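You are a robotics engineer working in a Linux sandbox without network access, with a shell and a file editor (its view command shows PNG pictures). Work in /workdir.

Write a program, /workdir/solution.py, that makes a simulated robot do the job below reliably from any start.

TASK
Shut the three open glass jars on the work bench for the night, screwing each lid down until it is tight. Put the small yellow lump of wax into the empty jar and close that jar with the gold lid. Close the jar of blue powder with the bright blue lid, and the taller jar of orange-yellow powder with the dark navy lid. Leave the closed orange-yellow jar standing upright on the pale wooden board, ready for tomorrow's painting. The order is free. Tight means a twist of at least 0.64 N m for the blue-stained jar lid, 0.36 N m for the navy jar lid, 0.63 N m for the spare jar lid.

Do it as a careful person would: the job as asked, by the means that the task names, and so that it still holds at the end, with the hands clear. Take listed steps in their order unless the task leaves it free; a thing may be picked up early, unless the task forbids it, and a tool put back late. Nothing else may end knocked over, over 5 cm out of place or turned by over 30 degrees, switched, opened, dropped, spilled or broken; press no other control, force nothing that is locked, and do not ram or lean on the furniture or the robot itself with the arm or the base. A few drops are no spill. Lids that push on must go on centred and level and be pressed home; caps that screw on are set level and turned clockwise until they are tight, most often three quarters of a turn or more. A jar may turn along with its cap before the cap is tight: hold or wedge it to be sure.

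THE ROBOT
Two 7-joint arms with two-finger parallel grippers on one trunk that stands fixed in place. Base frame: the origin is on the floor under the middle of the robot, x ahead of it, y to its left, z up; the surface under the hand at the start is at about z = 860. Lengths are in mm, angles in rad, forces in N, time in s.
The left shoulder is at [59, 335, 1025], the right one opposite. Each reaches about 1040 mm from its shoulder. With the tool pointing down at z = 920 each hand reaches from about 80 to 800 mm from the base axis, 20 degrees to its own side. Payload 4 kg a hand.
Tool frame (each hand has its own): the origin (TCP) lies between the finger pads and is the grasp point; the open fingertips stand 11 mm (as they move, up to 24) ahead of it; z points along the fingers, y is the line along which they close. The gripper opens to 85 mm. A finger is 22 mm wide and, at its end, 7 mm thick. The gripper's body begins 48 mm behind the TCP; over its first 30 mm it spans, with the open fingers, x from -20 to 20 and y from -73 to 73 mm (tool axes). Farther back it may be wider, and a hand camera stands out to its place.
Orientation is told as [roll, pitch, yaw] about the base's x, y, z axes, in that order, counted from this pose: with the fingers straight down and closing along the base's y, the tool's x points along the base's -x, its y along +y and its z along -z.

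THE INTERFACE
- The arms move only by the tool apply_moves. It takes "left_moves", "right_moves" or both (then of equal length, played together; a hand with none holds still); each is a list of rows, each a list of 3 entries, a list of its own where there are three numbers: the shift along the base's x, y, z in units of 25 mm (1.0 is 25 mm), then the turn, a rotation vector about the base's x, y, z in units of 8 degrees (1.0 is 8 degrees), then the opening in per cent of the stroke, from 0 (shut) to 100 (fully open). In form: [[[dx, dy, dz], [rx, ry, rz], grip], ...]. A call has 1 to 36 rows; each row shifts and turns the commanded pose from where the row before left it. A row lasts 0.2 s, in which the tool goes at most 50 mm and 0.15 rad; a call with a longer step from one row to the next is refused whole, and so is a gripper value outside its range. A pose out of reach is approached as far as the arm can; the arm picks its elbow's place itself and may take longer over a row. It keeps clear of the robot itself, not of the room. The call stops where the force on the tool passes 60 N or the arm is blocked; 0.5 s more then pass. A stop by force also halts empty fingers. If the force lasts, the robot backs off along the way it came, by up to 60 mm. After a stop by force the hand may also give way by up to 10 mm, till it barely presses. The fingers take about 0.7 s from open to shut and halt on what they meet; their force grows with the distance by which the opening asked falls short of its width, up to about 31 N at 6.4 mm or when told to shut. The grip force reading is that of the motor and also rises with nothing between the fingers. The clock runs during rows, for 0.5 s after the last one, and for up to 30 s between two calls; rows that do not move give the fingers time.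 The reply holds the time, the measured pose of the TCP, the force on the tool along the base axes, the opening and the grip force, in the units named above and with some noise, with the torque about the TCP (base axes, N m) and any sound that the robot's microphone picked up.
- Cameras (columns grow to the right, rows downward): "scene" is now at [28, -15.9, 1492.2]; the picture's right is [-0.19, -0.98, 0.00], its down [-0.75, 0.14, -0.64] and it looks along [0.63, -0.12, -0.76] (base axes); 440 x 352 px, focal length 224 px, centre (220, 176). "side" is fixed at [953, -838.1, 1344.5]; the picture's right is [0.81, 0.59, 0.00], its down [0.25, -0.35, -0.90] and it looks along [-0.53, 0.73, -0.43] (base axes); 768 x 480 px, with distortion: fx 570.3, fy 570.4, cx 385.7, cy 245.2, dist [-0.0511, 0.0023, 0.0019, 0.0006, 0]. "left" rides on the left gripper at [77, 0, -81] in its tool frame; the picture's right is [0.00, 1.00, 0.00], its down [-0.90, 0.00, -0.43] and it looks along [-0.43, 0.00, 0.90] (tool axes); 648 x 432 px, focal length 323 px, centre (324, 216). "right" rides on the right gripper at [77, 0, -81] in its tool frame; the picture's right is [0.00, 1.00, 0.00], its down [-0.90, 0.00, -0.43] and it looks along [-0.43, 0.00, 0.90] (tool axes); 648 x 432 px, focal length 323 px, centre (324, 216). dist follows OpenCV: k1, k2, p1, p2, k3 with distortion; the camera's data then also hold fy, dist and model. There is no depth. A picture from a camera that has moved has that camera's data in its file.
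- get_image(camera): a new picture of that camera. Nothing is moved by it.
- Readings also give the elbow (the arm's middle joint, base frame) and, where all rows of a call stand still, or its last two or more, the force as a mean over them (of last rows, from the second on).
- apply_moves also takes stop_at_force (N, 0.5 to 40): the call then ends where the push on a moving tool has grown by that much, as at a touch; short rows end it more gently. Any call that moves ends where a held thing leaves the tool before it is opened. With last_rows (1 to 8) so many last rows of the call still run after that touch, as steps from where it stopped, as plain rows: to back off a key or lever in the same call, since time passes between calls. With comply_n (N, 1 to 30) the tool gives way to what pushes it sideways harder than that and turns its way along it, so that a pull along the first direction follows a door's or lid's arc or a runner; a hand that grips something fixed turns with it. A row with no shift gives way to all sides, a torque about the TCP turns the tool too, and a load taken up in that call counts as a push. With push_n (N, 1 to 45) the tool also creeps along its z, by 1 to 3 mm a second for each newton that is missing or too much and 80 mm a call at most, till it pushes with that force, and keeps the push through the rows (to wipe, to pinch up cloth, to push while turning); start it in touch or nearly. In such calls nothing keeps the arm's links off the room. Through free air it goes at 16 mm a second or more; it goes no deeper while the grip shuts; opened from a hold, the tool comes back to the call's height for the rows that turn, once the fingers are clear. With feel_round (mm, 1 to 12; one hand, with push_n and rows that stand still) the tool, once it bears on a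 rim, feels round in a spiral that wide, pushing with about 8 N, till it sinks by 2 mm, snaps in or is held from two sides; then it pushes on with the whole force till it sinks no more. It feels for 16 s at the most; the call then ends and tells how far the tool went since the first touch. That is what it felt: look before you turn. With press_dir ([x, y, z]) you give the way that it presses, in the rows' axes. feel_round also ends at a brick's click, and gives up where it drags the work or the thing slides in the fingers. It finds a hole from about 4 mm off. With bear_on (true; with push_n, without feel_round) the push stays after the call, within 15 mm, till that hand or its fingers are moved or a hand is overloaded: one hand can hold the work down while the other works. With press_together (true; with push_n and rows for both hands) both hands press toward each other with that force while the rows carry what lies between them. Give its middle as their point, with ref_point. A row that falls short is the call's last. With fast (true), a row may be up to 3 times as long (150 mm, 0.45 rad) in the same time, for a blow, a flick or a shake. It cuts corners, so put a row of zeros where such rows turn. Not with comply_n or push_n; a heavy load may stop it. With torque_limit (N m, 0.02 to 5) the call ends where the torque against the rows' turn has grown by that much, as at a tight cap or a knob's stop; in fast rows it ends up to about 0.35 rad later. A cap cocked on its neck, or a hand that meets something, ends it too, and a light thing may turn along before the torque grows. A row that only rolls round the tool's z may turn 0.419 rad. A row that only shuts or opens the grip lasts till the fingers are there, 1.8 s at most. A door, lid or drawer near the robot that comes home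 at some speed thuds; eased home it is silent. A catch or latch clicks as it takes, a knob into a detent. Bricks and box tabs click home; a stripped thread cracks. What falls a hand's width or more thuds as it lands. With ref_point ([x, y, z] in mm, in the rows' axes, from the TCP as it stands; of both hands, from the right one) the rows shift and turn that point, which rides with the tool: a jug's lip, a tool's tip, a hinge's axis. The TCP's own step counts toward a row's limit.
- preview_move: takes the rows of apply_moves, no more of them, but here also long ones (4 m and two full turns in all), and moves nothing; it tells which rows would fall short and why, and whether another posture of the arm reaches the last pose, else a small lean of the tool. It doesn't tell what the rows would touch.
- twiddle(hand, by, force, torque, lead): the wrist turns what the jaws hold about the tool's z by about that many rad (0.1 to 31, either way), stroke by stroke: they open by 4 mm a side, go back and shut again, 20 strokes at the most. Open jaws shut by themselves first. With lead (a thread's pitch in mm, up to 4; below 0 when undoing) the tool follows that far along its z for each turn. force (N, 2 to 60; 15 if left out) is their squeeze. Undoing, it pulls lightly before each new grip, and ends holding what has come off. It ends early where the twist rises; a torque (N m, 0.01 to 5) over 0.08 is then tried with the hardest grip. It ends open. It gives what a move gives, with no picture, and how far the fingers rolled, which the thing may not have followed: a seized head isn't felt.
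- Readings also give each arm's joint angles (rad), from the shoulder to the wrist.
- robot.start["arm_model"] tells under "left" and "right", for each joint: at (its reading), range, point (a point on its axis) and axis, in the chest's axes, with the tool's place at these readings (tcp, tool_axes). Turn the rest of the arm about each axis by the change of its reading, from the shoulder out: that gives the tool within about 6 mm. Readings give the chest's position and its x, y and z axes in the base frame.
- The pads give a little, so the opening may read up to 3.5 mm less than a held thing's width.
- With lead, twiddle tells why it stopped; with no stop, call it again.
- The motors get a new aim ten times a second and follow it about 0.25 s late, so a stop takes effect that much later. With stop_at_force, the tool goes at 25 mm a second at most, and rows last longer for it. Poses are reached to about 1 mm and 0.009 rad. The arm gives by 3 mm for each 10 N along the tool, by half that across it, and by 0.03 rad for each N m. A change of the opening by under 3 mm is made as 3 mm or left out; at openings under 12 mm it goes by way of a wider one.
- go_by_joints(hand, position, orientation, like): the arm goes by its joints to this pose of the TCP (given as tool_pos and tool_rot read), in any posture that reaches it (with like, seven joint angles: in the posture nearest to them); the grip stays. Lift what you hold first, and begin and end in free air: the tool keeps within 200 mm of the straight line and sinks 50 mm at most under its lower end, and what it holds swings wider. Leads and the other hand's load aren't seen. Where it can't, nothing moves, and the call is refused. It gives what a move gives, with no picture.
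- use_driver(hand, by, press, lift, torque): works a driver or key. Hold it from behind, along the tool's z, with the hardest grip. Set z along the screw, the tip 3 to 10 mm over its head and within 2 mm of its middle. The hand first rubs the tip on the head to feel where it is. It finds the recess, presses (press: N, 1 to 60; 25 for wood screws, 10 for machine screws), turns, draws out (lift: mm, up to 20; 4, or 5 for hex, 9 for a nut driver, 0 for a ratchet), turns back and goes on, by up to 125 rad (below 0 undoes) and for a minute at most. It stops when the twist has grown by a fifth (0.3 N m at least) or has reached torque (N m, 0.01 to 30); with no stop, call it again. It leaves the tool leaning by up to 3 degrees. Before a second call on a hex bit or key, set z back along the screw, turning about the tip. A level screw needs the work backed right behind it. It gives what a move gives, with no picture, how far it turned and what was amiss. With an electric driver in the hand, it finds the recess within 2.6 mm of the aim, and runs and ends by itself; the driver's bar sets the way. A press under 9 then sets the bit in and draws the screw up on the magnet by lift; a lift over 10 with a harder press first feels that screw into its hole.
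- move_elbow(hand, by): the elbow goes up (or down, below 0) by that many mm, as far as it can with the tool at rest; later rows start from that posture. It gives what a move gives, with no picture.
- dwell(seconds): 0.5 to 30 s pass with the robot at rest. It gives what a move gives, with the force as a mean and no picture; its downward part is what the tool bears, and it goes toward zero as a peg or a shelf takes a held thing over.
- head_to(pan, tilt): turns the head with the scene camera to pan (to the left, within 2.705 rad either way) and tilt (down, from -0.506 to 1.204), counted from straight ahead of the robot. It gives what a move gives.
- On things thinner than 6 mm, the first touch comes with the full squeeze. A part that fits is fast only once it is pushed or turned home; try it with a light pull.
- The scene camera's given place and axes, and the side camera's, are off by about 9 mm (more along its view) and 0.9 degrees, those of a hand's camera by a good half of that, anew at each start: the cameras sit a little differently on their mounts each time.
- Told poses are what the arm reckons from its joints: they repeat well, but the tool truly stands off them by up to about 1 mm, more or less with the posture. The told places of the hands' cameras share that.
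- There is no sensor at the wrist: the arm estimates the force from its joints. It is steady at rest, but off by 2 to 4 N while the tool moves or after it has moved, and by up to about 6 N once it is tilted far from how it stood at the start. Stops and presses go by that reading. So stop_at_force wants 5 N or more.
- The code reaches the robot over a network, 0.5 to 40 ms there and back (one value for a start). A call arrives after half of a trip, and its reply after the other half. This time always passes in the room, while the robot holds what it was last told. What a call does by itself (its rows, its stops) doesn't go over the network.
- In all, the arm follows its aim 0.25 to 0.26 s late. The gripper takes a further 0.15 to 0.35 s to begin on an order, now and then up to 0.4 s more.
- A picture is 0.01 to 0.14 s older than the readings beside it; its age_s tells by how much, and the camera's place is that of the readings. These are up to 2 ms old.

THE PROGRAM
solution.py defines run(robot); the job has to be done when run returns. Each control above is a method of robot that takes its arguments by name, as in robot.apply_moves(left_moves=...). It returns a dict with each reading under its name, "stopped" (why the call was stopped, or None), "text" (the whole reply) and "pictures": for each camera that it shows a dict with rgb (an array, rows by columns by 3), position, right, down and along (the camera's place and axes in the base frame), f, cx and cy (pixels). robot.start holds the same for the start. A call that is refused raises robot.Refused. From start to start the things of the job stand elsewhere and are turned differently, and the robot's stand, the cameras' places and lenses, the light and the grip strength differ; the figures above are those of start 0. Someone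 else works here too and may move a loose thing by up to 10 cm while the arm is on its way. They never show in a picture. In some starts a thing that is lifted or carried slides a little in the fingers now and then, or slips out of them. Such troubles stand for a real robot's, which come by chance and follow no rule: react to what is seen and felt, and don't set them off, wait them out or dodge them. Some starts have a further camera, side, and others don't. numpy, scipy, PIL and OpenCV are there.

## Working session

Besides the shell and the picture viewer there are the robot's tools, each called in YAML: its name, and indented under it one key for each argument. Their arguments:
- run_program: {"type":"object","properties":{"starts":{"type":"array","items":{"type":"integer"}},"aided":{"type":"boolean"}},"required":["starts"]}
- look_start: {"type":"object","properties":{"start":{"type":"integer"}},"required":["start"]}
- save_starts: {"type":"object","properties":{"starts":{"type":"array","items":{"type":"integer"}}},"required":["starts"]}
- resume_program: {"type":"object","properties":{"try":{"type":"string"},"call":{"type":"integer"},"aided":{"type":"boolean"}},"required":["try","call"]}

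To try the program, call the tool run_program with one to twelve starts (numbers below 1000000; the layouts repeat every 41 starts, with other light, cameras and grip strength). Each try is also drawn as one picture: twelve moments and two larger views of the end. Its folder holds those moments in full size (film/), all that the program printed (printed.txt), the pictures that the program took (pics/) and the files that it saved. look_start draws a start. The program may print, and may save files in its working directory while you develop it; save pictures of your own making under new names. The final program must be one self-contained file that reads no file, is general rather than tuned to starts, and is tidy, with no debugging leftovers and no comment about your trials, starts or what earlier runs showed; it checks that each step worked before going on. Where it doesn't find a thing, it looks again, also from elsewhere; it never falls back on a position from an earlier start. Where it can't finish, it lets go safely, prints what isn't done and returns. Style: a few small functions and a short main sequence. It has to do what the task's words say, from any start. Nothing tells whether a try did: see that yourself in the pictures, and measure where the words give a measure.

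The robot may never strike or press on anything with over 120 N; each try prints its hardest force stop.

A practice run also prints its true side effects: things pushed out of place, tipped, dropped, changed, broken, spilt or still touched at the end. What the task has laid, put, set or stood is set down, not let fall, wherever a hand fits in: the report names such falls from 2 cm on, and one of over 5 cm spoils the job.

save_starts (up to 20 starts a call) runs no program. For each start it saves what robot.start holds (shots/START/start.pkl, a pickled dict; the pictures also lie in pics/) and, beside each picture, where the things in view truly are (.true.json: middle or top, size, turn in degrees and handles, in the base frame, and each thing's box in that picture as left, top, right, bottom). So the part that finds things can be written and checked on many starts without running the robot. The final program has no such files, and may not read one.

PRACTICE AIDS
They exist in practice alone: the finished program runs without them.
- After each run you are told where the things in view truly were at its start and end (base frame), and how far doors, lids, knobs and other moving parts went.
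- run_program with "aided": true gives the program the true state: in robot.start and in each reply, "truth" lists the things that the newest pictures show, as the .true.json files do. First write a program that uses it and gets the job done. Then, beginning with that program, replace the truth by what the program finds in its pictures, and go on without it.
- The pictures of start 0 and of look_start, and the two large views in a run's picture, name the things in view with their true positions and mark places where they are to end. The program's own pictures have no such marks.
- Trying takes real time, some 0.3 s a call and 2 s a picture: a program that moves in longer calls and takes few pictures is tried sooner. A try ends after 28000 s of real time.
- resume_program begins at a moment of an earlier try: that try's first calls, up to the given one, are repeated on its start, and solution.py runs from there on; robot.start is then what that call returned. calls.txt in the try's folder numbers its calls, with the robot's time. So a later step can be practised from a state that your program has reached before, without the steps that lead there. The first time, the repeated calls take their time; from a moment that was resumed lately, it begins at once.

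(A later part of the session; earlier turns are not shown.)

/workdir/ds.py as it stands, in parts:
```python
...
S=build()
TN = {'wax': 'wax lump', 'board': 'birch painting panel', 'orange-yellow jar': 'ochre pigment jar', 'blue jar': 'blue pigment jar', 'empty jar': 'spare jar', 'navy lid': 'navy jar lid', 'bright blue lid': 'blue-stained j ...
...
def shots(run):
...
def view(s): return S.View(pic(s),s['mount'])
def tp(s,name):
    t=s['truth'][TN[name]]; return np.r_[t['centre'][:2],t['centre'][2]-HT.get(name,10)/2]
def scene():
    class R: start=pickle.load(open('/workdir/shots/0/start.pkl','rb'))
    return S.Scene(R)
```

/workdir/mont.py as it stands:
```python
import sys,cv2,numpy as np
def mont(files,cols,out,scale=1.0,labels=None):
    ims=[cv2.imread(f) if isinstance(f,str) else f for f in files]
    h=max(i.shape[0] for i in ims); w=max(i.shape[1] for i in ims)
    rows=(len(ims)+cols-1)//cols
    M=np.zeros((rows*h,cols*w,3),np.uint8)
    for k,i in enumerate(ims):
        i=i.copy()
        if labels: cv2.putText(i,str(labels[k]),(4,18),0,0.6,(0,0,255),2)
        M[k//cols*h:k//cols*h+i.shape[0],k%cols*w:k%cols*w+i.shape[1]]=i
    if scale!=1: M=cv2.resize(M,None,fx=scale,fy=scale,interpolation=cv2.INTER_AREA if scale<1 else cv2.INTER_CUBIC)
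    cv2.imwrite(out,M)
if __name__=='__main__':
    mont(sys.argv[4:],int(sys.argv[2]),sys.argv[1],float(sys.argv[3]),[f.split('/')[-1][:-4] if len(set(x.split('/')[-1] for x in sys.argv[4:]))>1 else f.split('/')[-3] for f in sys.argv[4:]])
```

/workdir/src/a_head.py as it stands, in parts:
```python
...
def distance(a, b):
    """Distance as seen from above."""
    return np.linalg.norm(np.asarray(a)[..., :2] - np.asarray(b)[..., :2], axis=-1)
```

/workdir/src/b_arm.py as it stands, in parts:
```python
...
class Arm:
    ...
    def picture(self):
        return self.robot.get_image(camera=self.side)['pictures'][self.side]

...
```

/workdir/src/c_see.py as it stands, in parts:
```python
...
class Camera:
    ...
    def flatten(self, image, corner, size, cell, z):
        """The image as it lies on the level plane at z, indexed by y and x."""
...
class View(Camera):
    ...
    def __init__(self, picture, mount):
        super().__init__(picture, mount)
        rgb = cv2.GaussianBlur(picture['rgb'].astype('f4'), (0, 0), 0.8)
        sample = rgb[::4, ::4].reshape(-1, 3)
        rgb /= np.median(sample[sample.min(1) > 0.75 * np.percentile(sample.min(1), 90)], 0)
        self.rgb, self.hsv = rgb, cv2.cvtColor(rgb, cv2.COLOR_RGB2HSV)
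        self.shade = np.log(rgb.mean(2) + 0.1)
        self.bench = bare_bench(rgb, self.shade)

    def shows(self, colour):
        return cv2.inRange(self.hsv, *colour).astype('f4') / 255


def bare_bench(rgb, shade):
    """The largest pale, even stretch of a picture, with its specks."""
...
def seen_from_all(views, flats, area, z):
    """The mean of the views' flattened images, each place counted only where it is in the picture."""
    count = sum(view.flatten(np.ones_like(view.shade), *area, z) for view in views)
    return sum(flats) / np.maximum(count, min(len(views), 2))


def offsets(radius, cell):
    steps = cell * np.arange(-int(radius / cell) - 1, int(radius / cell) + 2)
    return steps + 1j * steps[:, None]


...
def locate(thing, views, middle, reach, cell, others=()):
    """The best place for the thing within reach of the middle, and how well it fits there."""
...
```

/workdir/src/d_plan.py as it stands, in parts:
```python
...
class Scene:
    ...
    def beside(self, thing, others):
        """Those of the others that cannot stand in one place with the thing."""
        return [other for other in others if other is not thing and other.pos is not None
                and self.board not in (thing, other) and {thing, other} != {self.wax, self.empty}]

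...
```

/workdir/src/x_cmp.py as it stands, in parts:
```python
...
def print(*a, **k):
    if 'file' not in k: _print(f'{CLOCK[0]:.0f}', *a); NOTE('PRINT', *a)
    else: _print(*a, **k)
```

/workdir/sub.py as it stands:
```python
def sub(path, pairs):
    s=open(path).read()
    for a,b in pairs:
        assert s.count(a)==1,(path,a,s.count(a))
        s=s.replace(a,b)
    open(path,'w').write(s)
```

View /workdir/v/a.png

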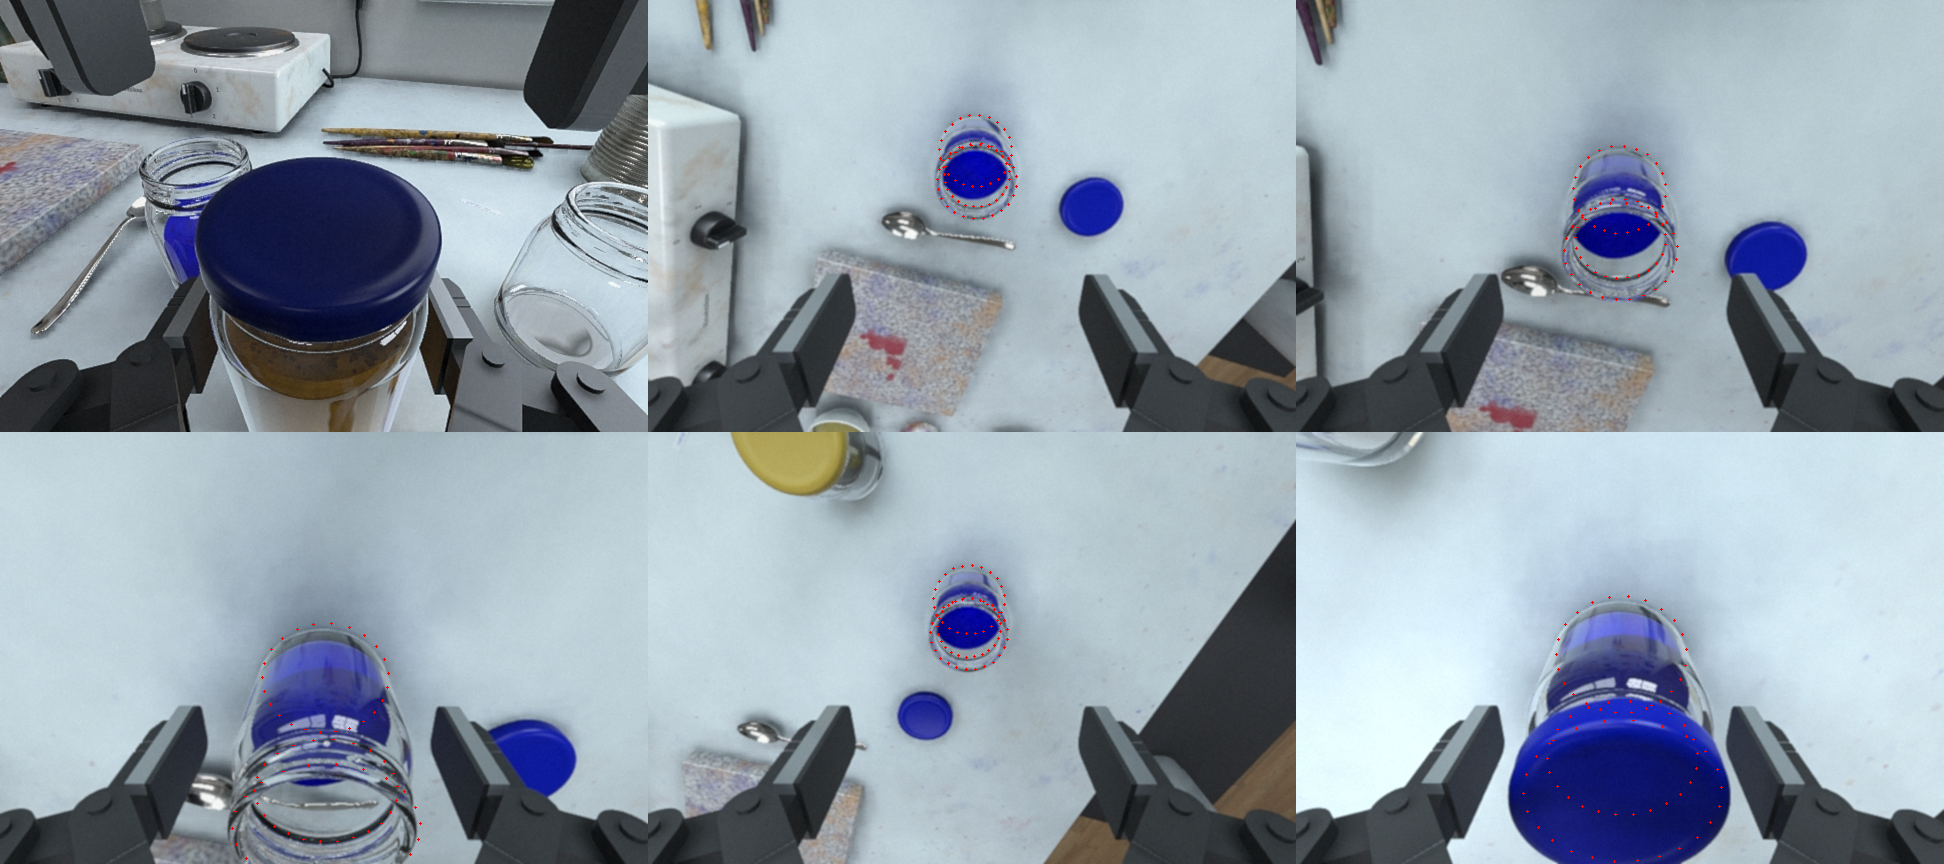

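```bash
cd /workdir; cat ev.py; cat > st.py <<'E'
import re,glob,sys,collections,numpy as np
D=collections.defaultdict(list)
for f in sorted(sum((glob.glob(f'runs/{p}*/log.txt') for p in sys.argv[1:]),[])):
    for l in open(f):
        m=re.search(r'^\s*(\S+)\s+LOC (.*?) \| (.*?) \[.*fit (\S+) err \[(\S+), (\S+), (\S+)\]',l)
        if m:
            k=m.group(2) if not m.group(2).startswith('survey') else 'survey '+m.group(3)
            D[k].append((float(m.group(4)),np.hypot(float(m.group(5)),float(m.group(6))),f[5:-8],m.group(1)))
for k in sorted(D):
    a=np.array([x[:2] for x in D[k]]); w=sorted(D[k],key=lambda x:-x[1])[:2]
    print(f'{k:34s} n{len(a):4d} fit min {a[:,0].min():.2f} p10 {np.percentile(a[:,0],10):.2f} err med {np.median(a[:,1]):.1f} p90 {np.percentile(a[:,1],90):.1f}',[(round(x[1]),x[2],x[3]) for x in w])
E
python st.py 020 021 022
```

```text
from ds import *
A=[s for r in sys.argv[2:] for s in shots(r)]
sc=scene(); T={t.name:t for t in sc.loose}; mode=sys.argv[1]
if 's' in mode:
  R={}
  for s in A:
    if not s['tag'].startswith('spot'): continue
    name=s['tag'][5:].replace(' capped',''); th=T[name]
    if isinstance(th,S.Jar): th.capped='capped' in s['tag']
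    p=tp(s,name); v=view(s); t=time.time()
    q,b=S.locate(th,[v],p,10,1)
    o=S.Thing('',5 if name!='board' else 0,0,0,p); r0=th.radius
    class O: pos=p; radius=(15 if name!='board' else 50)/.8-th.radius
    q2,b2=S.locate(th,[v],p,140,1,[O]); t=time.time()-t
    R.setdefault(s['tag'],[]).append((b,b2,np.linalg.norm(q-p),S.distance(q2,p),s['file'],t))
  for k,r in R.items():
    a=np.array([x[:4] for x in r]); print(k,len(r),'true min/med',a[:,0].min().round(2),np.median(a[:,0]).round(2),'other max',a[:,1].max().round(2),'margin',(a[:,0]-a[:,1]).min().round(2),'err med/max',np.median(a[:,2]).round(1),a[:,2].max().round(1),'t',round(r[0][5],2))
    for x in r:
        if x[0]-x[1]<.15 or x[2]>(3 if 'board' not in k else 9) or x[0]<.5: print('     ',np.round(x[:4],2),x[4])
if 'v' in mode:
  for run in sys.argv[2:]:
    L=[s for s in A if s['run']==run and s['tag']=='survey'][:14]; V=[view(s) for s in L]; o=run[5:]; t=time.time()
    for th in sc.loose:
        if isinstance(th,S.Jar): th.capped=False
        p=tp(L[-1],th.name); p[2]=860; mid=np.array([640,-40,860.])
        q,b=S.locate(th,V,p,10,1.5)
        class O: pos=p; radius=(15 if th.name!='board' else 50)/.8-th.radius
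        q2,b2=S.locate(th,V,mid,np.array([440,540]),1.5,[O])
        o+=f' | {th.name[:6]} {b:.2f} e{np.linalg.norm(q-p):.1f} {b2:.2f}'+(f'@{q2[0]:.0f},{q2[1]:.0f}' if b2>b-.25 else '')
    print(o,round(time.time()-t))
if 'l' in mode:
  for s in A:
    if s['tag'].startswith('rim'):
        th=T[s['tag'][4:]]; th.capped=False; p=tp(s,th.name); p[2]=860; v=view(s); q,b=S.locate(th,[v],p+[1.3,-.9,0],7,.25); h=s['pose'][3]; M=np.array([[np.cos(h),np.sin(h)],[-np.sin(h),np.cos(h)]])
        e0=q-p; print(s['file'][5:],th.name,'rim',(M@e0[:2]).round(1),round(b,2))
    if s['tag'].startswith('lid'):
        th=T[s['tag'][4:]]; p=tp(s,th.name); q,l,a=S.lid_outline(th,view(s),p+[2,-2,1]); e=q-p
        print('      lid',(M@e[:2]).round(1),e[2].round(1),'diff',(M@(e-e0)[:2]).round(1),'lean',(M@l).round(1),s['truth'][TN[th.name]]['tilt'],'agree',a.round(2))
head free                          n  36 fit min 0.38 p10 0.45 err med 9.8 p90 15.3 [(23, '022_start10', '701.3'), (20, '022_start10', '375.5')]
head hover                         n  12 fit min 0.33 p10 0.37 err med 10.7 p90 14.2 [(32, '021_start4', '237.4'), (14, '022_start47', '241.3')]
hover board                        n   4 fit min 0.04 p10 0.04 err med 60.1 p90 90.3 [(95, '020_start3', '223.2'), (80, '020_start2', '365.0')]
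last blue jar                      n   7 fit min 0.69 p10 0.74 err med 0.8 p90 2.0 [(2, '021_start6', '739.3'), (2, '021_start8', '467.9')]
last blue jar capped               n   3 fit min 0.85 p10 0.87 err med 1.4 p90 2.0 [(2, '021_start6', '874.1'), (1, '021_start5', '885.6')]
last bright blue lid               n   4 fit min 0.68 p10 0.76 err med 3.6 p90 4.0 [(4, '021_start8', '482.6'), (4, '021_start4', '455.7')]
last empty jar                     n  11 fit min 0.76 p10 0.77 err med 0.9 p90 3.4 [(4, '021_start8', '273.7'), (3, '021_start8', '344.7')]
last empty jar capped              n   1 fit min 0.89 p10 0.89 err med 1.8 p90 1.8 [(2, '021_start8', '440.6')]
last gold lid                      n   2 fit min 0.92 p10 0.92 err med 3.2 p90 3.9 [(4, '021_start8', '358.7'), (2, '021_start4', '330.2')]
last navy lid                      n   4 fit min 0.93 p10 0.93 err med 2.3 p90 3.4 [(4, '021_start8', '164.2'), (3, '021_start5', '166.6')]
last orange-yellow jar             n   8 fit min 0.68 p10 0.70 err med 1.3 p90 2.7 [(3, '021_start8', '153.6'), (3, '021_start5', '153.4')]
last orange-yellow jar capped      n   4 fit min 0.78 p10 0.81 err med 1.3 p90 1.9 [(2, '021_start8', '233.5'), (1, '021_start4', '226.9')]
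last wax                           n   4 fit min 0.70 p10 0.75 err med 1.3 p90 2.3 [(3, '021_start5', '285.3'), (1, '021_start6', '264.7')]
rim blue jar                       n  16 fit min 0.87 p10 0.89 err med 1.1 p90 1.7 [(2, '021_start8', '470.1'), (2, '020_start48', '978.2')]
rim empty jar                      n  25 fit min 0.79 p10 0.89 err med 0.8 p90 1.9 [(3, '021_start8', '346.6'), (3, '022_start14', '822.8')]
rim orange-yellow jar              n  20 fit min 0.81 p10 0.85 err med 1.5 p90 3.7 [(5, '020_start48', '273.1'), (4, '022_start14', '341.0')]
spot blue jar                      n  81 fit min 0.56 p10 0.81 err med 1.5 p90 2.7 [(12, '022_start14', '969.2'), (8, '022_start14', '985.9')]
spot blue jar capped               n  65 fit min 0.26 p10 0.84 err med 1.4 p90 2.4 [(4, '022_start46', '563.8'), (4, '022_start46', '543.6')]
spot board                         n  49 fit min 0.39 p10 0.42 err med 7.0 p90 11.5 [(19, '020_start48', '1094.2'), (18, '022_start10', '701.3')]
spot bright blue lid               n  40 fit min 0.71 p10 0.93 err med 1.7 p90 4.3 [(5, '022_start12', '464.0'), (5, '022_start47', '440.9')]
spot empty jar                     n 102 fit min 0.61 p10 0.82 err med 1.2 p90 2.3 [(3, '020_start2', '387.3'), (3, '022_start12', '261.0')]
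spot empty jar capped              n  53 fit min 0.27 p10 0.89 err med 1.5 p90 2.7 [(5, '022_start9', '546.7'), (4, '022_start9', '798.9')]
spot gold lid                      n  40 fit min 0.91 p10 0.94 err med 1.6 p90 3.7 [(6, '022_start46', '357.6'), (5, '022_start46', '352.6')]
spot navy lid                      n  46 fit min 0.87 p10 0.91 err med 1.6 p90 3.2 [(6, '022_start46', '164.1'), (4, '022_start46', '160.7')]
spot orange-yellow jar             n 106 fit min 0.65 p10 0.79 err med 1.0 p90 2.4 [(4, '022_start47', '148.8'), (3, '020_start48', '258.1')]
spot orange-yellow jar capped      n 109 fit min 0.46 p10 0.89 err med 1.2 p90 2.2 [(4, '022_start46', '236.0'), (4, '022_start46', '237.0')]
spot wax                           n  56 fit min 0.52 p10 0.73 err med 1.1 p90 3.2 [(4, '022_start12', '285.8'), (4, '022_start12', '278.9')]
survey blue jar                    n  40 fit min 0.59 p10 0.63 err med 1.3 p90 2.9 [(4, '022_start14', '801.7'), (4, '022_start14', '106.4')]
survey board                       n  40 fit min 0.40 p10 0.43 err med 6.2 p90 9.1 [(12, '021_start6', '107.0'), (12, '022_start47', '106.7')]
survey bright blue lid             n  37 fit min 0.59 p10 0.73 err med 1.1 p90 1.7 [(3, '022_start46', '106.3'), (2, '022_start12', '107.3')]
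survey empty jar                   n  40 fit min 0.50 p10 0.63 err med 1.1 p90 2.4 [(3, '020_start48', '230.9'), (3, '022_start12', '107.3')]
survey gold lid                    n  33 fit min 0.54 p10 0.65 err med 1.0 p90 1.7 [(2, '022_start46', '106.3'), (2, '022_start11', '106.8')]
survey navy lid                    n  22 fit min 0.65 p10 0.69 err med 0.8 p90 1.4 [(2, '022_start46', '106.3'), (1, '021_start6', '107.0')]
survey orange-yellow jar           n  40 fit min 0.44 p10 0.55 err med 1.3 p90 2.5 [(3, '020_start3', '691.6'), (3, '022_start14', '1435.1')]
survey wax                         n  25 fit min 0.44 p10 0.49 err med 1.1 p90 2.3 [(482, '022_start9', '107.0'), (3, '020_start48', '451.2')]
```

```bash
cd /workdir; grep "survey | wax" runs/022_start9/log.txt; grep -h "spot orange-yellow jar capped" runs/022*/log.txt | awk '{for(i=1;i<=NF;i++) if($i=="fit" && $(i+1)<0.8) print}' ; python ev.py v runs/022_start9 runs/022_start14 runs/022_start12 runs/022_start10 runs/022_start11 runs/022_start15 runs/022_start46 runs/022_start47 2>&1 | cut -c1-260
```

```text
 107.0   LOC survey | wax [863.8, 59.6, 860.0] fit 0.44 err [405.8, 259.6, 0.0]
 362.6   LOC survey | wax [457.1, -200.1, 860.0] fit 0.56 err [-0.9, -0.1, 0.0]
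 231.9   LOC spot orange-yellow jar capped | orange-yellow jar [660.5, 190.6, 860.0] fit 0.62 err [1.5, 1.6, 0.0]
 240.8   LOC spot orange-yellow jar capped | orange-yellow jar [661.0, 147.0, 860.0] fit 0.77 err [-0.0, 0.0, 0.0]
 236.0   LOC spot orange-yellow jar capped | orange-yellow jar [559.0, 296.6, 860.0] fit 0.58 err [-2.0, 3.6, 0.0]
 237.0   LOC spot orange-yellow jar capped | orange-yellow jar [559.2, 296.6, 860.0] fit 0.46 err [-1.8, 3.6, 0.0]
022_start9 | board 0.50 e5.9 0.33@527,-373 | orange 0.69 e1.1 0.24 | blue j 0.70 e1.4 0.26 | empty  0.78 e0.5 0.36 | navy l 0.76 e0.7 0.39 | bright 0.92 e0.6 0.47 | gold l 0.64 e0.9 0.29 | wax 0.42 e1.0 0.42@864,60 2
022_start14 | board 0.72 e1.4 0.44 | orange 0.56 e0.4 0.17 | blue j 0.64 e3.2 0.26 | empty  0.76 e0.9 0.33 | navy l 0.83 e0.7 0.39 | bright 0.68 e0.8 0.44@605,247 | gold l 0.84 e0.6 0.39 | wax 0.67 e1.1 0.42 2
022_start12 | board 0.68 e8.9 0.46@750,-355 | orange 0.72 e2.2 0.27 | blue j 0.73 e0.7 0.38 | empty  0.64 e2.9 0.40@702,255 | navy l 0.77 e1.3 0.41 | bright 0.84 e2.5 0.46 | gold l 0.77 e1.7 0.43 | wax 0.59 e0.8 0.49@691,-497 2
022_start10 | board 0.74 e5.1 0.49 | orange 0.72 e1.2 0.33 | blue j 0.73 e1.0 0.28 | empty  0.77 e0.6 0.35 | navy l 0.76 e0.6 0.37 | bright 0.90 e1.6 0.47 | gold l 0.67 e1.1 0.31 | wax 0.58 e1.1 0.51@915,59 2
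022_start11 | board 0.76 e3.8 0.50 | orange 0.74 e1.0 0.24 | blue j 0.76 e2.6 0.37 | empty  0.73 e1.1 0.43 | navy l 0.69 e0.5 0.35 | bright 0.90 e2.1 0.46 | gold l 0.78 e1.9 0.48 | wax 0.66 e1.6 0.39 2
022_start15 | board 0.65 e6.6 0.41@658,-292 | orange 0.75 e0.2 0.33 | blue j 0.69 e2.6 0.30 | empty  0.74 e1.0 0.35 | navy l 0.67 e0.2 0.35 | bright 0.90 e0.7 0.49 | gold l 0.62 e1.1 0.32 | wax 0.56 e0.9 0.49@864,60 2
022_start46 | board 0.67 e5.6 0.43@568,-400 | orange 0.74 e1.3 0.23 | blue j 0.69 e2.5 0.35 | empty  0.76 e2.3 0.37 | navy l 0.89 e1.6 0.47 | bright 0.89 e2.6 0.48 | gold l 0.87 e2.4 0.48 | wax 0.69 e1.5 0.42 2
022_start47 | board 0.65 e9.8 0.45@721,-356 | orange 0.81 e0.5 0.26 | blue j 0.68 e1.1 0.38 | empty  0.62 e0.8 0.38@891,-493 | navy l 0.90 e0.4 0.43 | bright 0.76 e1.1 0.51@886,269 | gold l 0.86 e1.0 0.45 | wax 0.62 e1.0 0.43@717,123 2
```

```bash
cd /workdir; cat > t3.py <<'E'
from ds import *
rows=[]
for run,pts in (('runs/022_start9',[(458,-200),(864,60)]),('runs/022_start10',[(511,-174),(915,59)]),('runs/022_start12',[(499,-67),(691,-497)])):
    L=[s for s in shots(run) if s['tag']=='survey'][:14]; V=[view(s) for s in L]
    for p in pts:
        r=[];r2=[]
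        for v in V:
            ar=(np.array(p)-30.,np.array([60,60]),0.5)
            f=v.flatten(v.rgb,*ar,865); m=v.flatten(v.shows(S.WAX_YELLOW),*ar,865)
            r.append(np.clip(f[...,::-1]*200,0,255).astype('u1')); r2.append(np.repeat((m*255).astype('u1')[...,None],3,2))
        rows+= [np.hstack(r),np.hstack(r2)]
cv2.imwrite('v/a.png',np.vstack(rows))
E
python t3.py
```

```text
(no output)
```

View /workdir/v/a.png

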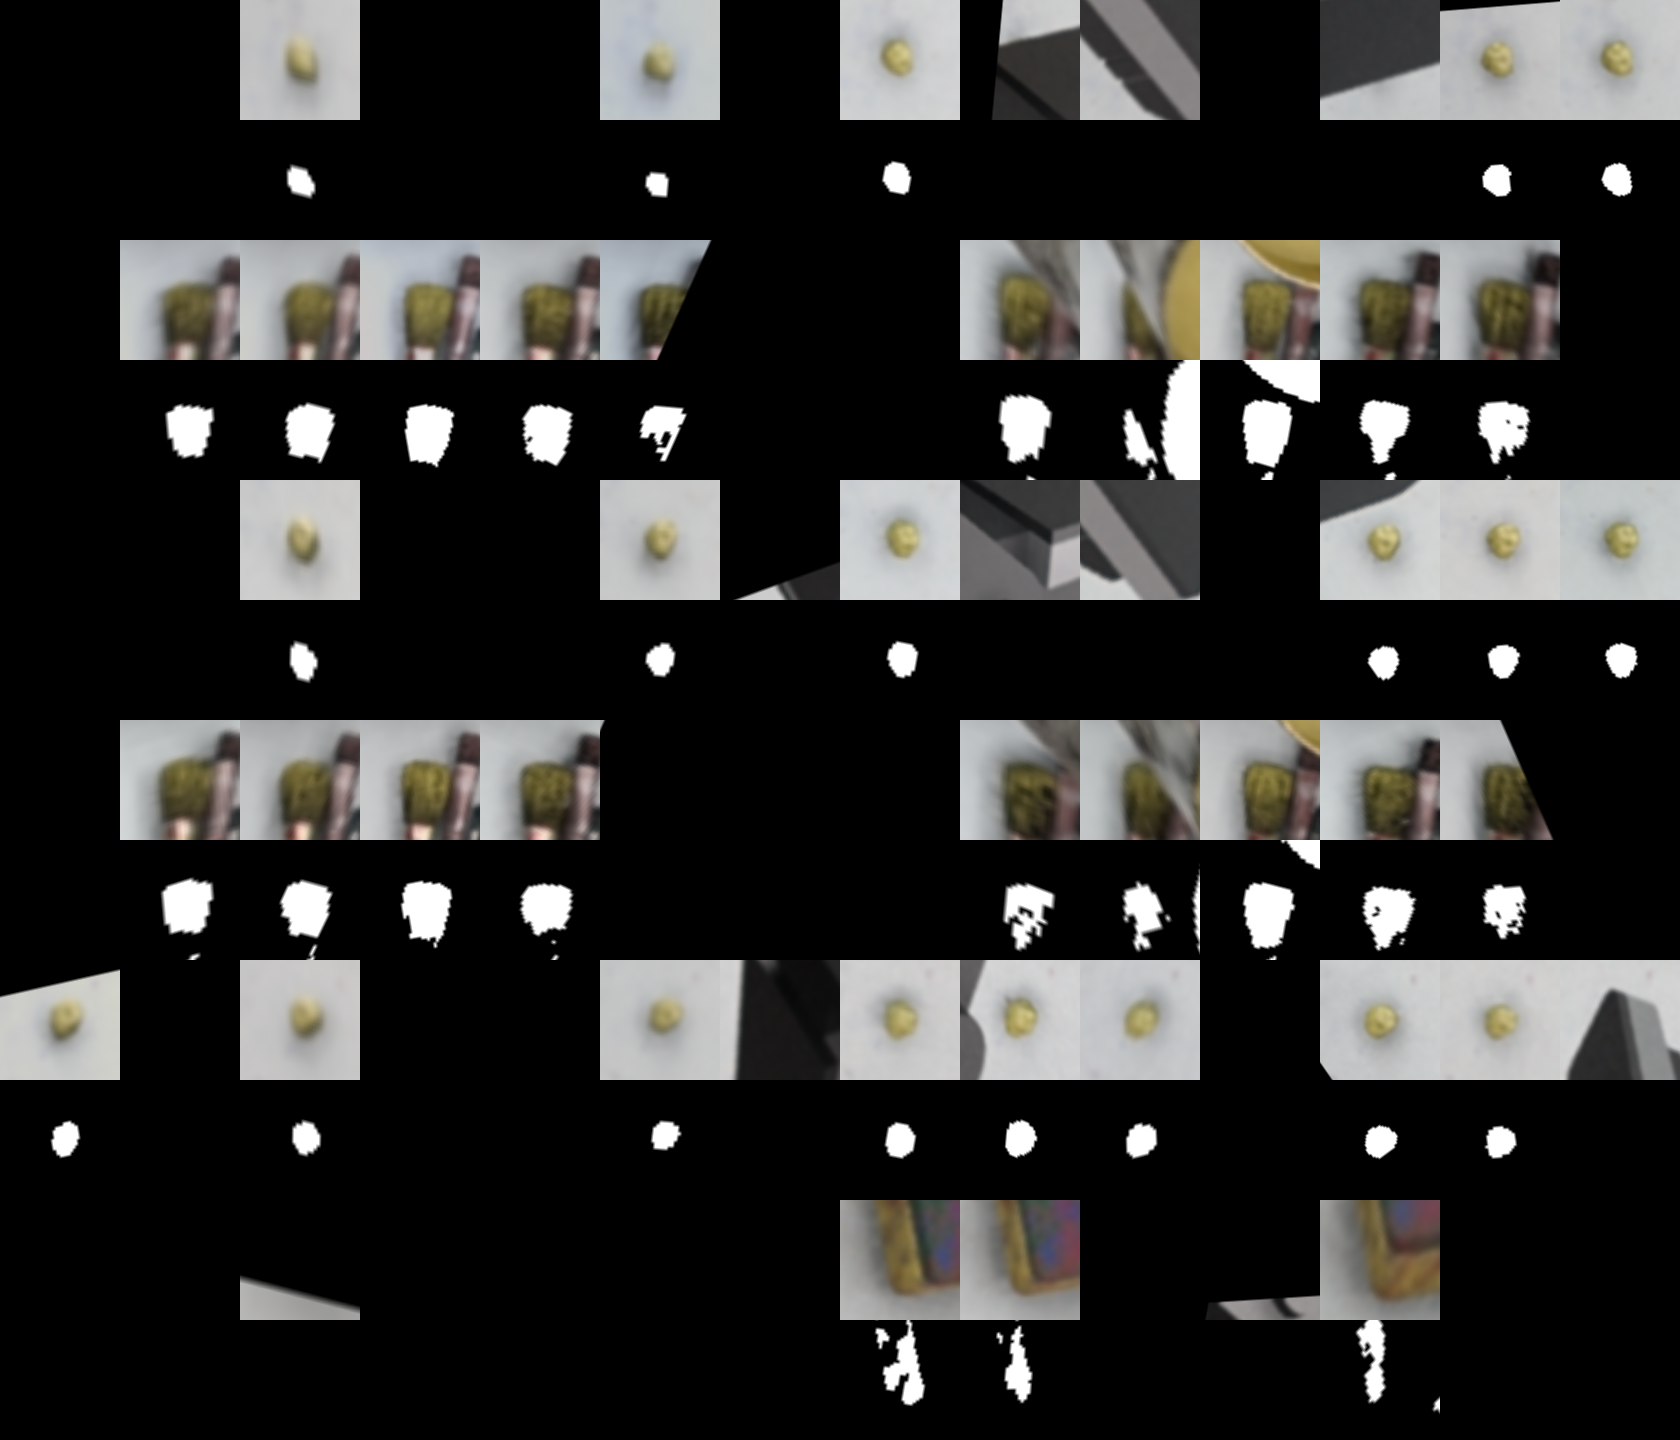

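```bash
cd /workdir; nproc; cat > sv.py <<'E'
# survey scores of true and best false places, over all saved surveys
from ds import *
import multiprocessing as mp
cv2.setNumThreads(1)
def surveys(pats):
    for run in sorted(sum((glob.glob(f'runs/{p}*') for p in pats),[])):
        if not os.path.exists(run+'/shots.pkl'): continue
        L=shots(run); grp=[]; last=None
        for s in L:
            if s['tag']=='survey':
                grp.append(s)
                if len(grp)==14: yield grp; grp=[]
            else: grp=[]
def score(th,V,L,others):
    p=tp(L[-1],th.name); p[2]=878 if p[2]>870 and isinstance(th,S.Jar) else 860; mid=np.r_[650,-50,p[2]]
    q,b=S.locate(th,V,p,10,1.5)
    class O: pos=p; radius=(15 if th.name!='board' else 60)/.8-th.radius
    q2,b2=S.locate(th,V,mid,np.array([450,650]),1.5,[O]+others)
    return b,b2,float(S.distance(q,p)),q2[:2].round()
def job(L):
    V=[view(s) for s in L]; sc=scene(); out={}; T=L[-1]['truth']
    for j in sc.jars: j.capped=T[TN[j.lid.name]]['centre'][2]>930
    found=[]
    for th in sc.loose:
        if TN[th.name] not in T: continue
        if any(j.lid is th and j.capped for j in sc.jars): continue
        if th is sc.wax and sc.empty.capped: continue
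        if NAMES is None or th.name in NAMES:
            for k,var in VARIANTS.items():
                var(th); out[th.name+(' capped' if getattr(th,'capped',0) else ''),k]=score(th,V,L,sc.beside(th,found))+(L[0]['run'][5:],round(L[0]['t']))
        found.append(th); th.pos=tp(L[-1],th.name)
    return out
NAMES=None; VARIANTS={'':lambda th:None}
def main(pats):
    G=list(surveys(pats)); R={}
    with mp.Pool(min(8,os.cpu_count())) as P:
        for o in P.map(job,G,1):
            for k,v in o.items(): R.setdefault(k,[]).append(v)
    for k in sorted(R):
        a=np.array([x[:3] for x in R[k]]); w=sorted(R[k],key=lambda x:x[0]-x[1])[:2]
        print(f'{k[0]:25s}{k[1]:12s} n{len(a)} true min {a[:,0].min():.2f} med {np.median(a[:,0]):.2f} false max {a[:,1].max():.2f} margin {(a[:,0]-a[:,1]).min():.2f} err {np.median(a[:,2]):.1f}/{a[:,2].max():.1f}',[(round(x[0],2),round(x[1],2),x[3].astype(int).tolist(),*x[4:]) for x in w])
if __name__=='__main__': main(sys.argv[1:])
E
time python sv.py 019 02 2>&1 | grep -v ^count
```

```text
2
blue jar                              n41 true min 0.58 med 0.69 false max 0.42 margin 0.22 err 1.5/3.7 [(0.59, 0.38, [382, 358], '021_start5', 487), (0.62, 0.4, [382, 361], '021_start5', 354)]
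blue jar capped                       n3 true min 0.76 med 0.79 false max 0.43 margin 0.37 err 1.0/1.2 [(0.76, 0.39, [487, 128], '022_start14', 1109), (0.79, 0.42, [476, 128], '022_start14', 1222)]
board                                 n44 true min 0.40 med 0.65 false max 0.47 margin 0.12 err 6.3/10.7 [(0.4, 0.28, [520, -350], '022_start9', 812), (0.43, 0.29, [749, -297], '020_start3', 397)]
bright blue lid                       n41 true min 0.59 med 0.89 false max 0.48 margin 0.24 err 1.1/2.6 [(0.59, 0.35, [481, 266], '022_start14', 704), (0.71, 0.38, [480, 266], '022_start14', 226)]
empty jar                             n37 true min 0.50 med 0.71 false max 0.53 margin 0.12 err 1.1/3.8 [(0.5, 0.39, [793, -539], '020_start1', 245), (0.66, 0.53, [1020, -538], '020_start48', 364)]
empty jar capped                      n7 true min 0.70 med 0.81 false max 0.44 margin 0.34 err 1.0/1.3 [(0.7, 0.36, [614, 49], '022_start14', 1222), (0.81, 0.44, [614, 49], '022_start14', 1337)]
gold lid                              n37 true min 0.54 med 0.86 false max 0.48 margin 0.29 err 1.0/2.4 [(0.54, 0.25, [432, 234], '020_start48', 600), (0.78, 0.48, [425, 315], '022_start11', 12)]
navy lid                              n26 true min 0.66 med 0.79 false max 0.47 margin 0.32 err 0.8/1.6 [(0.67, 0.35, [489, -16], '022_start15', 13), (0.69, 0.35, [484, 35], '022_start11', 12)]
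orange-yellow jar                     n26 true min 0.56 med 0.78 false max 0.33 margin 0.39 err 1.0/2.2 [(0.72, 0.33, [878, -156], '022_start10', 12), (0.56, 0.17, [532, -254], '022_start14', 12)]
orange-yellow jar capped              n18 true min 0.44 med 0.67 false max 0.48 margin 0.13 err 1.6/3.1 [(0.44, 0.31, [514, -478], '022_start14', 704), (0.44, 0.3, [514, -478], '022_start14', 1337)]
wax                                   n37 true min 0.19 med 0.60 false max 0.53 margin -0.31 err 1.3/4.0 [(0.19, 0.5, [914, 109], '020_start3', 397), (0.28, 0.53, [689, -501], '020_start3', 605)]
real	1m17.128s
user	2m27.150s
sys	0m4.888s
```

```bash
cd /workdir; python - <<'E'
from sub import sub
sub('src/c_see.py',[('''        self.bench = bare_bench(rgb, self.shade)
''','''        self.bench = bare_bench(rgb, self.shade)
        down, across = (np.indices(self.shade.shape).T - [picture['cy'], picture['cx']]).T / self.focal
        self.past_fingers = ((down < 0.16) | (np.abs(across) < 0.32)).astype('f4')
'''),('''    """The mean of the views' flattened images, each place counted only where it is in the picture."""
    count = sum(view.flatten(np.ones_like(view.shade), *area, z) for view in views)
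    return sum(flats) / np.maximum(count, min(len(views), 2))
''','''    """The mean of the views' flattened images, each place counted only in the views that show it."""
    shown = [view.flatten(view.past_fingers, *area, z) for view in views]
    return sum(map(np.multiply, flats, shown)) / np.maximum(sum(shown), min(len(views), 2))
''')])
E
time python sv.py 019 02 2>&1 | grep -v ^count
cat > t4.py <<'E'
import sv
from sv import *
def mk(c):
    def f(th): th.colour=c
    return f
sv.NAMES=['wax']; sv.VARIANTS={f'{h0}-{h1} s{s1} v{v}':mk(((h0,.24,v),(h1,s1,2))) for h0,h1,s1,v in [(42,62,1,.3),(42,62,1,.5),(42,62,1,.6),(46,62,1,.5),(46,62,.7,.5),(46,62,.62,.5),(46,62,.62,.4),(48,62,.7,.55)]}
main(['019','02'])
E
python t4.py | grep -v ^count
```

```text
blue jar                              n41 true min 0.57 med 0.72 false max 0.51 margin 0.20 err 1.6/3.5 [(0.57, 0.38, [382, 358], '021_start5', 487), (0.63, 0.4, [382, 361], '021_start5', 354)]
blue jar capped                       n3 true min 0.86 med 0.87 false max 0.43 margin 0.43 err 0.8/1.0 [(0.86, 0.43, [476, 128], '022_start14', 1109), (0.87, 0.43, [476, 128], '022_start14', 1222)]
board                                 n44 true min 0.38 med 0.68 false max 0.45 margin 0.11 err 6.7/10.0 [(0.38, 0.28, [520, -350], '022_start9', 812), (0.45, 0.3, [526, -355], '022_start9', 688)]
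bright blue lid                       n41 true min 0.72 med 0.90 false max 0.48 margin 0.33 err 0.9/2.5 [(0.72, 0.39, [374, 365], '022_start47', 12), (0.73, 0.37, [371, 363], '021_start6', 596)]
empty jar                             n37 true min 0.64 med 0.78 false max 0.50 margin 0.24 err 1.0/3.8 [(0.74, 0.5, [1020, -538], '020_start48', 364), (0.64, 0.37, [826, 414], '020_start48', 600)]
empty jar capped                      n7 true min 0.89 med 0.90 false max 0.45 margin 0.45 err 1.0/1.1 [(0.89, 0.45, [614, 49], '022_start14', 1109), (0.89, 0.45, [614, 49], '022_start14', 1337)]
gold lid                              n37 true min 0.85 med 0.90 false max 0.48 margin 0.41 err 0.9/2.2 [(0.89, 0.48, [287, 285], '021_start6', 12), (0.88, 0.47, [272, 314], '022_start46', 12)]
navy lid                              n26 true min 0.83 med 0.89 false max 0.47 margin 0.42 err 0.7/1.6 [(0.83, 0.42, [490, -16], '022_start15', 13), (0.87, 0.46, [481, -13], '020_start48', 364)]
orange-yellow jar                     n26 true min 0.70 med 0.80 false max 0.33 margin 0.38 err 1.0/2.5 [(0.71, 0.33, [878, -156], '022_start10', 12), (0.75, 0.32, [773, -160], '022_start15', 13)]
orange-yellow jar capped              n18 true min 0.42 med 0.63 false max 0.45 margin 0.21 err 1.9/3.9 [(0.53, 0.32, [514, -478], '022_start14', 704), (0.54, 0.32, [514, -478], '022_start14', 1337)]
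wax                                   n37 true min 0.29 med 0.68 false max 0.53 margin -0.20 err 1.2/2.9 [(0.33, 0.53, [689, -501], '020_start3', 605), (0.3, 0.5, [914, 109], '020_start3', 397)]
wax                      42-62 s1 v0.3 n37 true min 0.29 med 0.68 false max 0.53 margin -0.20 err 1.2/2.9 [(0.33, 0.53, [689, -501], '020_start3', 605), (0.3, 0.5, [914, 109], '020_start3', 397)]
wax                      42-62 s1 v0.5 n37 true min 0.20 med 0.68 false max 0.52 margin -0.31 err 1.1/3.0 [(0.2, 0.51, [689, -500], '020_start3', 605), (0.26, 0.52, [720, 111], '021_start5', 487)]
wax                      42-62 s1 v0.6 n37 true min 0.11 med 0.67 false max 0.44 margin -0.24 err 1.1/4.1 [(0.11, 0.35, [762, -501], '020_start3', 605), (0.22, 0.43, [720, 110], '021_start5', 487)]
wax                      46-62 s0.62 v0.4 n37 true min 0.24 med 0.68 false max 0.56 margin -0.26 err 1.2/3.1 [(0.24, 0.5, [719, 111], '021_start5', 487), (0.3, 0.53, [915, 109], '020_start3', 397)]
wax                      46-62 s0.62 v0.5 n37 true min 0.20 med 0.68 false max 0.57 margin -0.36 err 1.1/4.1 [(0.2, 0.57, [719, 111], '021_start5', 487), (0.2, 0.46, [720, 112], '021_start5', 620)]
wax                      46-62 s0.7 v0.5 n37 true min 0.20 med 0.68 false max 0.57 margin -0.36 err 1.1/4.1 [(0.2, 0.57, [719, 111], '021_start5', 487), (0.2, 0.46, [720, 112], '021_start5', 620)]
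wax                      46-62 s1 v0.5 n37 true min 0.20 med 0.68 false max 0.57 margin -0.36 err 1.1/4.1 [(0.2, 0.57, [719, 111], '021_start5', 487), (0.2, 0.46, [720, 112], '021_start5', 620)]
wax                      48-62 s0.7 v0.55 n37 true min 0.09 med 0.63 false max 0.53 margin -0.42 err 1.1/6.0 [(0.11, 0.53, [719, 110], '021_start5', 487), (0.09, 0.46, [720, 111], '021_start5', 620)]
real	1m24.758s
user	2m38.683s
sys	0m8.641s
```

```bash
cd /workdir; cat > t5.py <<'E'
import sv
from sv import *
_l=S.likeness; CFG=[None]
def ring(views,area,colour,z,a,b):
    flat=S.seen_from_all(views,[v.flatten(v.shows(colour),*area,z) for v in views],area,z); span=np.abs(S.offsets(b,area[2])); r=(span>=a)&(span<=b)
    return cv2.filter2D(flat,-1,r/r.sum())
def lk(th,views,area,foot):
    if th.name!='wax' or CFG[0] is None: return _l(th,views,area,foot)
    r,a,b,s,v,pw=CFG[0]; z=foot+5
    return (ring(views,area,th.colour,z,0,r)-ring(views,area,th.colour,z,r,r+6.5))*ring(views,area,((0,0,v),(360,s,2)),z,a,b)**pw
S.likeness=lk
def mk(c):
    def f(th): CFG[0]=c
    return f
VAR=[None,(8.5,11,18,.2,.5,1),(8.5,12,22,.2,.5,1),(8.5,11,16,.22,.5,1),(8.5,11,18,.22,.4,1),(8.5,11,18,.2,.6,1),(8.5,11,18,.2,.5,2)]
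sv.NAMES=['wax']; sv.VARIANTS={str(c):mk(c) for c in VAR}
_s=sv.surveys
sv.surveys=lambda p:[L for L in _s(p) if S.distance(tp(L[-1],'wax'),tp(L[-1],'empty jar'))>35]
main(['019','02'])
A=[s for r in sorted(glob.glob('runs/02*')) for s in shots(r) if s['tag'] in('spot wax','last wax')]
w=scene().wax
for c in VAR:
    CFG[0]=c; R={}
    for s in A:
        p=tp(s,'wax'); inj=S.distance(p,tp(s,'empty jar'))<35; p[2]=866 if inj else 860; v=s.setdefault('v',None) or view(s); s['v']=v
        q,b=S.locate(w,[v],p,10,1)
        class O: pos=p; radius=15/.8-8.5
        q2,b2=S.locate(w,[v],p,130,1,[O]); R.setdefault(inj,[]).append((b,b2,S.distance(q,p)))
    print(c,*[f"| {'jar' if k else 'bench'} n{len(a)} true {np.min(a,0)[0]:.2f}/{np.median(a,0)[0]:.2f} false {np.max(a,0)[1]:.2f} margin {min(x[0]-x[1] for x in a):.2f} err {np.median(a,0)[2]:.1f}/{np.max(a,0)[2]:.1f}" for k,a in R.items()])
E
python t5.py | grep -v ^count
```

```text
wax                      (8.5, 11, 16, 0.22, 0.5, 1) n29 true min 0.61 med 0.73 false max 0.29 margin 0.36 err 1.1/2.3 [(0.62, 0.26, [865, 60], '020_start48', 364), (0.61, 0.21, [863, 60], '020_start48', 600)]
wax                      (8.5, 11, 18, 0.2, 0.5, 1) n29 true min 0.61 med 0.73 false max 0.29 margin 0.34 err 1.1/2.3 [(0.62, 0.27, [865, 61], '020_start48', 364), (0.61, 0.21, [864, 60], '020_start48', 600)]
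wax                      (8.5, 11, 18, 0.2, 0.5, 2) n29 true min 0.60 med 0.72 false max 0.17 margin 0.47 err 1.1/2.3 [(0.62, 0.15, [865, 60], '020_start48', 364), (0.6, 0.12, [863, 59], '020_start48', 600)]
wax                      (8.5, 11, 18, 0.2, 0.6, 1) n29 true min 0.60 med 0.72 false max 0.27 margin 0.36 err 1.1/2.4 [(0.62, 0.25, [865, 60], '020_start48', 364), (0.6, 0.2, [863, 60], '020_start48', 600)]
wax                      (8.5, 11, 18, 0.22, 0.4, 1) n29 true min 0.61 med 0.73 false max 0.31 margin 0.32 err 1.1/2.3 [(0.62, 0.29, [867, 61], '020_start48', 364), (0.61, 0.23, [864, 60], '020_start48', 600)]
wax                      (8.5, 12, 22, 0.2, 0.5, 1) n29 true min 0.61 med 0.71 false max 0.32 margin 0.31 err 1.1/2.3 [(0.62, 0.31, [865, 61], '020_start48', 364), (0.61, 0.24, [864, 61], '020_start48', 600)]
wax                      None         n29 true min 0.61 med 0.73 false max 0.51 margin 0.12 err 1.1/2.4 [(0.62, 0.49, [871, 61], '020_start48', 364), (0.61, 0.42, [867, 71], '020_start48', 600)]
None | bench n44 true 0.70/0.85 false 0.03 margin 0.70 err 1.2/4.2 | jar n16 true 0.61/0.83 false 0.57 margin 0.30 err 1.2/4.0
(8.5, 11, 18, 0.2, 0.5, 1) | bench n44 true 0.46/0.83 false 0.02 margin 0.46 err 1.5/4.2 | jar n16 true 0.06/0.31 false 0.24 margin -0.08 err 1.8/3.8
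(8.5, 12, 22, 0.2, 0.5, 1) | bench n44 true 0.49/0.83 false 0.02 margin 0.49 err 1.5/4.3 | jar n16 true 0.13/0.41 false 0.25 margin -0.02 err 1.2/3.4
(8.5, 11, 16, 0.22, 0.5, 1) | bench n44 true 0.45/0.83 false 0.02 margin 0.45 err 1.4/4.8 | jar n16 true 0.07/0.26 false 0.23 margin -0.07 err 2.2/5.1
(8.5, 11, 18, 0.22, 0.4, 1) | bench n44 true 0.57/0.83 false 0.02 margin 0.57 err 1.4/4.1 | jar n16 true 0.58/0.81 false 0.24 margin 0.53 err 1.2/4.2
(8.5, 11, 18, 0.2, 0.6, 1) | bench n44 true 0.22/0.83 false 0.01 margin 0.20 err 1.5/4.6 | jar n16 true 0.05/0.17 false 0.24 margin -0.09 err 2.0/6.1
(8.5, 11, 18, 0.2, 0.5, 2) | bench n44 true 0.30/0.83 false 0.01 margin 0.30 err 1.7/4.4 | jar n16 true 0.02/0.13 false 0.10 margin -0.05 err 2.9/8.0
```

```bash
cd /workdir; sed -i 's/^VAR=.*/VAR=[(8.5,11,18,.22,0,1),(8.5,11,18,.22,.3,1),(8.5,11,18,.2,.3,1),(8.5,11,18,.22,.3,2),(8.5,11,18,.25,.3,2),(8.5,11,20,.22,.2,2)]/' t5.py; python t5.py | grep -v ^count
```

```text
wax                      (8.5, 11, 18, 0.2, 0.3, 1) n29 true min 0.61 med 0.73 false max 0.31 margin 0.33 err 1.1/2.3 [(0.62, 0.29, [866, 61], '020_start48', 364), (0.61, 0.23, [864, 60], '020_start48', 600)]
wax                      (8.5, 11, 18, 0.22, 0, 1) n29 true min 0.61 med 0.73 false max 0.32 margin 0.31 err 1.1/2.3 [(0.62, 0.3, [869, 61], '020_start48', 364), (0.61, 0.23, [864, 60], '020_start48', 600)]
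wax                      (8.5, 11, 18, 0.22, 0.3, 1) n29 true min 0.61 med 0.73 false max 0.32 margin 0.31 err 1.1/2.3 [(0.62, 0.3, [868, 61], '020_start48', 364), (0.61, 0.23, [864, 60], '020_start48', 600)]
wax                      (8.5, 11, 18, 0.22, 0.3, 2) n29 true min 0.60 med 0.73 false max 0.20 margin 0.43 err 1.1/2.3 [(0.62, 0.18, [868, 60], '020_start48', 364), (0.6, 0.14, [864, 59], '020_start48', 600)]
wax                      (8.5, 11, 18, 0.25, 0.3, 2) n29 true min 0.61 med 0.73 false max 0.20 margin 0.41 err 1.1/2.3 [(0.62, 0.2, [869, 61], '020_start48', 364), (0.61, 0.15, [714, -550], '020_start48', 600)]
wax                      (8.5, 11, 20, 0.22, 0.2, 2) n29 true min 0.61 med 0.72 false max 0.22 margin 0.40 err 1.1/2.3 [(0.62, 0.22, [868, 61], '020_start48', 364), (0.61, 0.15, [864, 60], '020_start48', 600)]
(8.5, 11, 18, 0.22, 0, 1) | bench n44 true 0.70/0.85 false 0.03 margin 0.70 err 1.2/4.2 | jar n16 true 0.61/0.83 false 0.24 margin 0.57 err 1.2/4.0
(8.5, 11, 18, 0.22, 0.3, 1) | bench n44 true 0.66/0.84 false 0.03 margin 0.66 err 1.2/4.1 | jar n16 true 0.61/0.83 false 0.24 margin 0.57 err 1.2/4.0
(8.5, 11, 18, 0.2, 0.3, 1) | bench n44 true 0.66/0.84 false 0.03 margin 0.66 err 1.2/4.1 | jar n16 true 0.61/0.83 false 0.24 margin 0.57 err 1.2/4.0
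(8.5, 11, 18, 0.22, 0.3, 2) | bench n44 true 0.61/0.84 false 0.02 margin 0.61 err 1.2/4.1 | jar n16 true 0.61/0.83 false 0.10 margin 0.61 err 1.2/4.0
(8.5, 11, 18, 0.25, 0.3, 2) | bench n44 true 0.61/0.84 false 0.02 margin 0.61 err 1.2/4.1 | jar n16 true 0.61/0.83 false 0.11 margin 0.61 err 1.2/4.0
(8.5, 11, 20, 0.22, 0.2, 2) | bench n44 true 0.70/0.85 false 0.02 margin 0.70 err 1.2/4.2 | jar n16 true 0.61/0.83 false 0.11 margin 0.61 err 1.2/4.0
```

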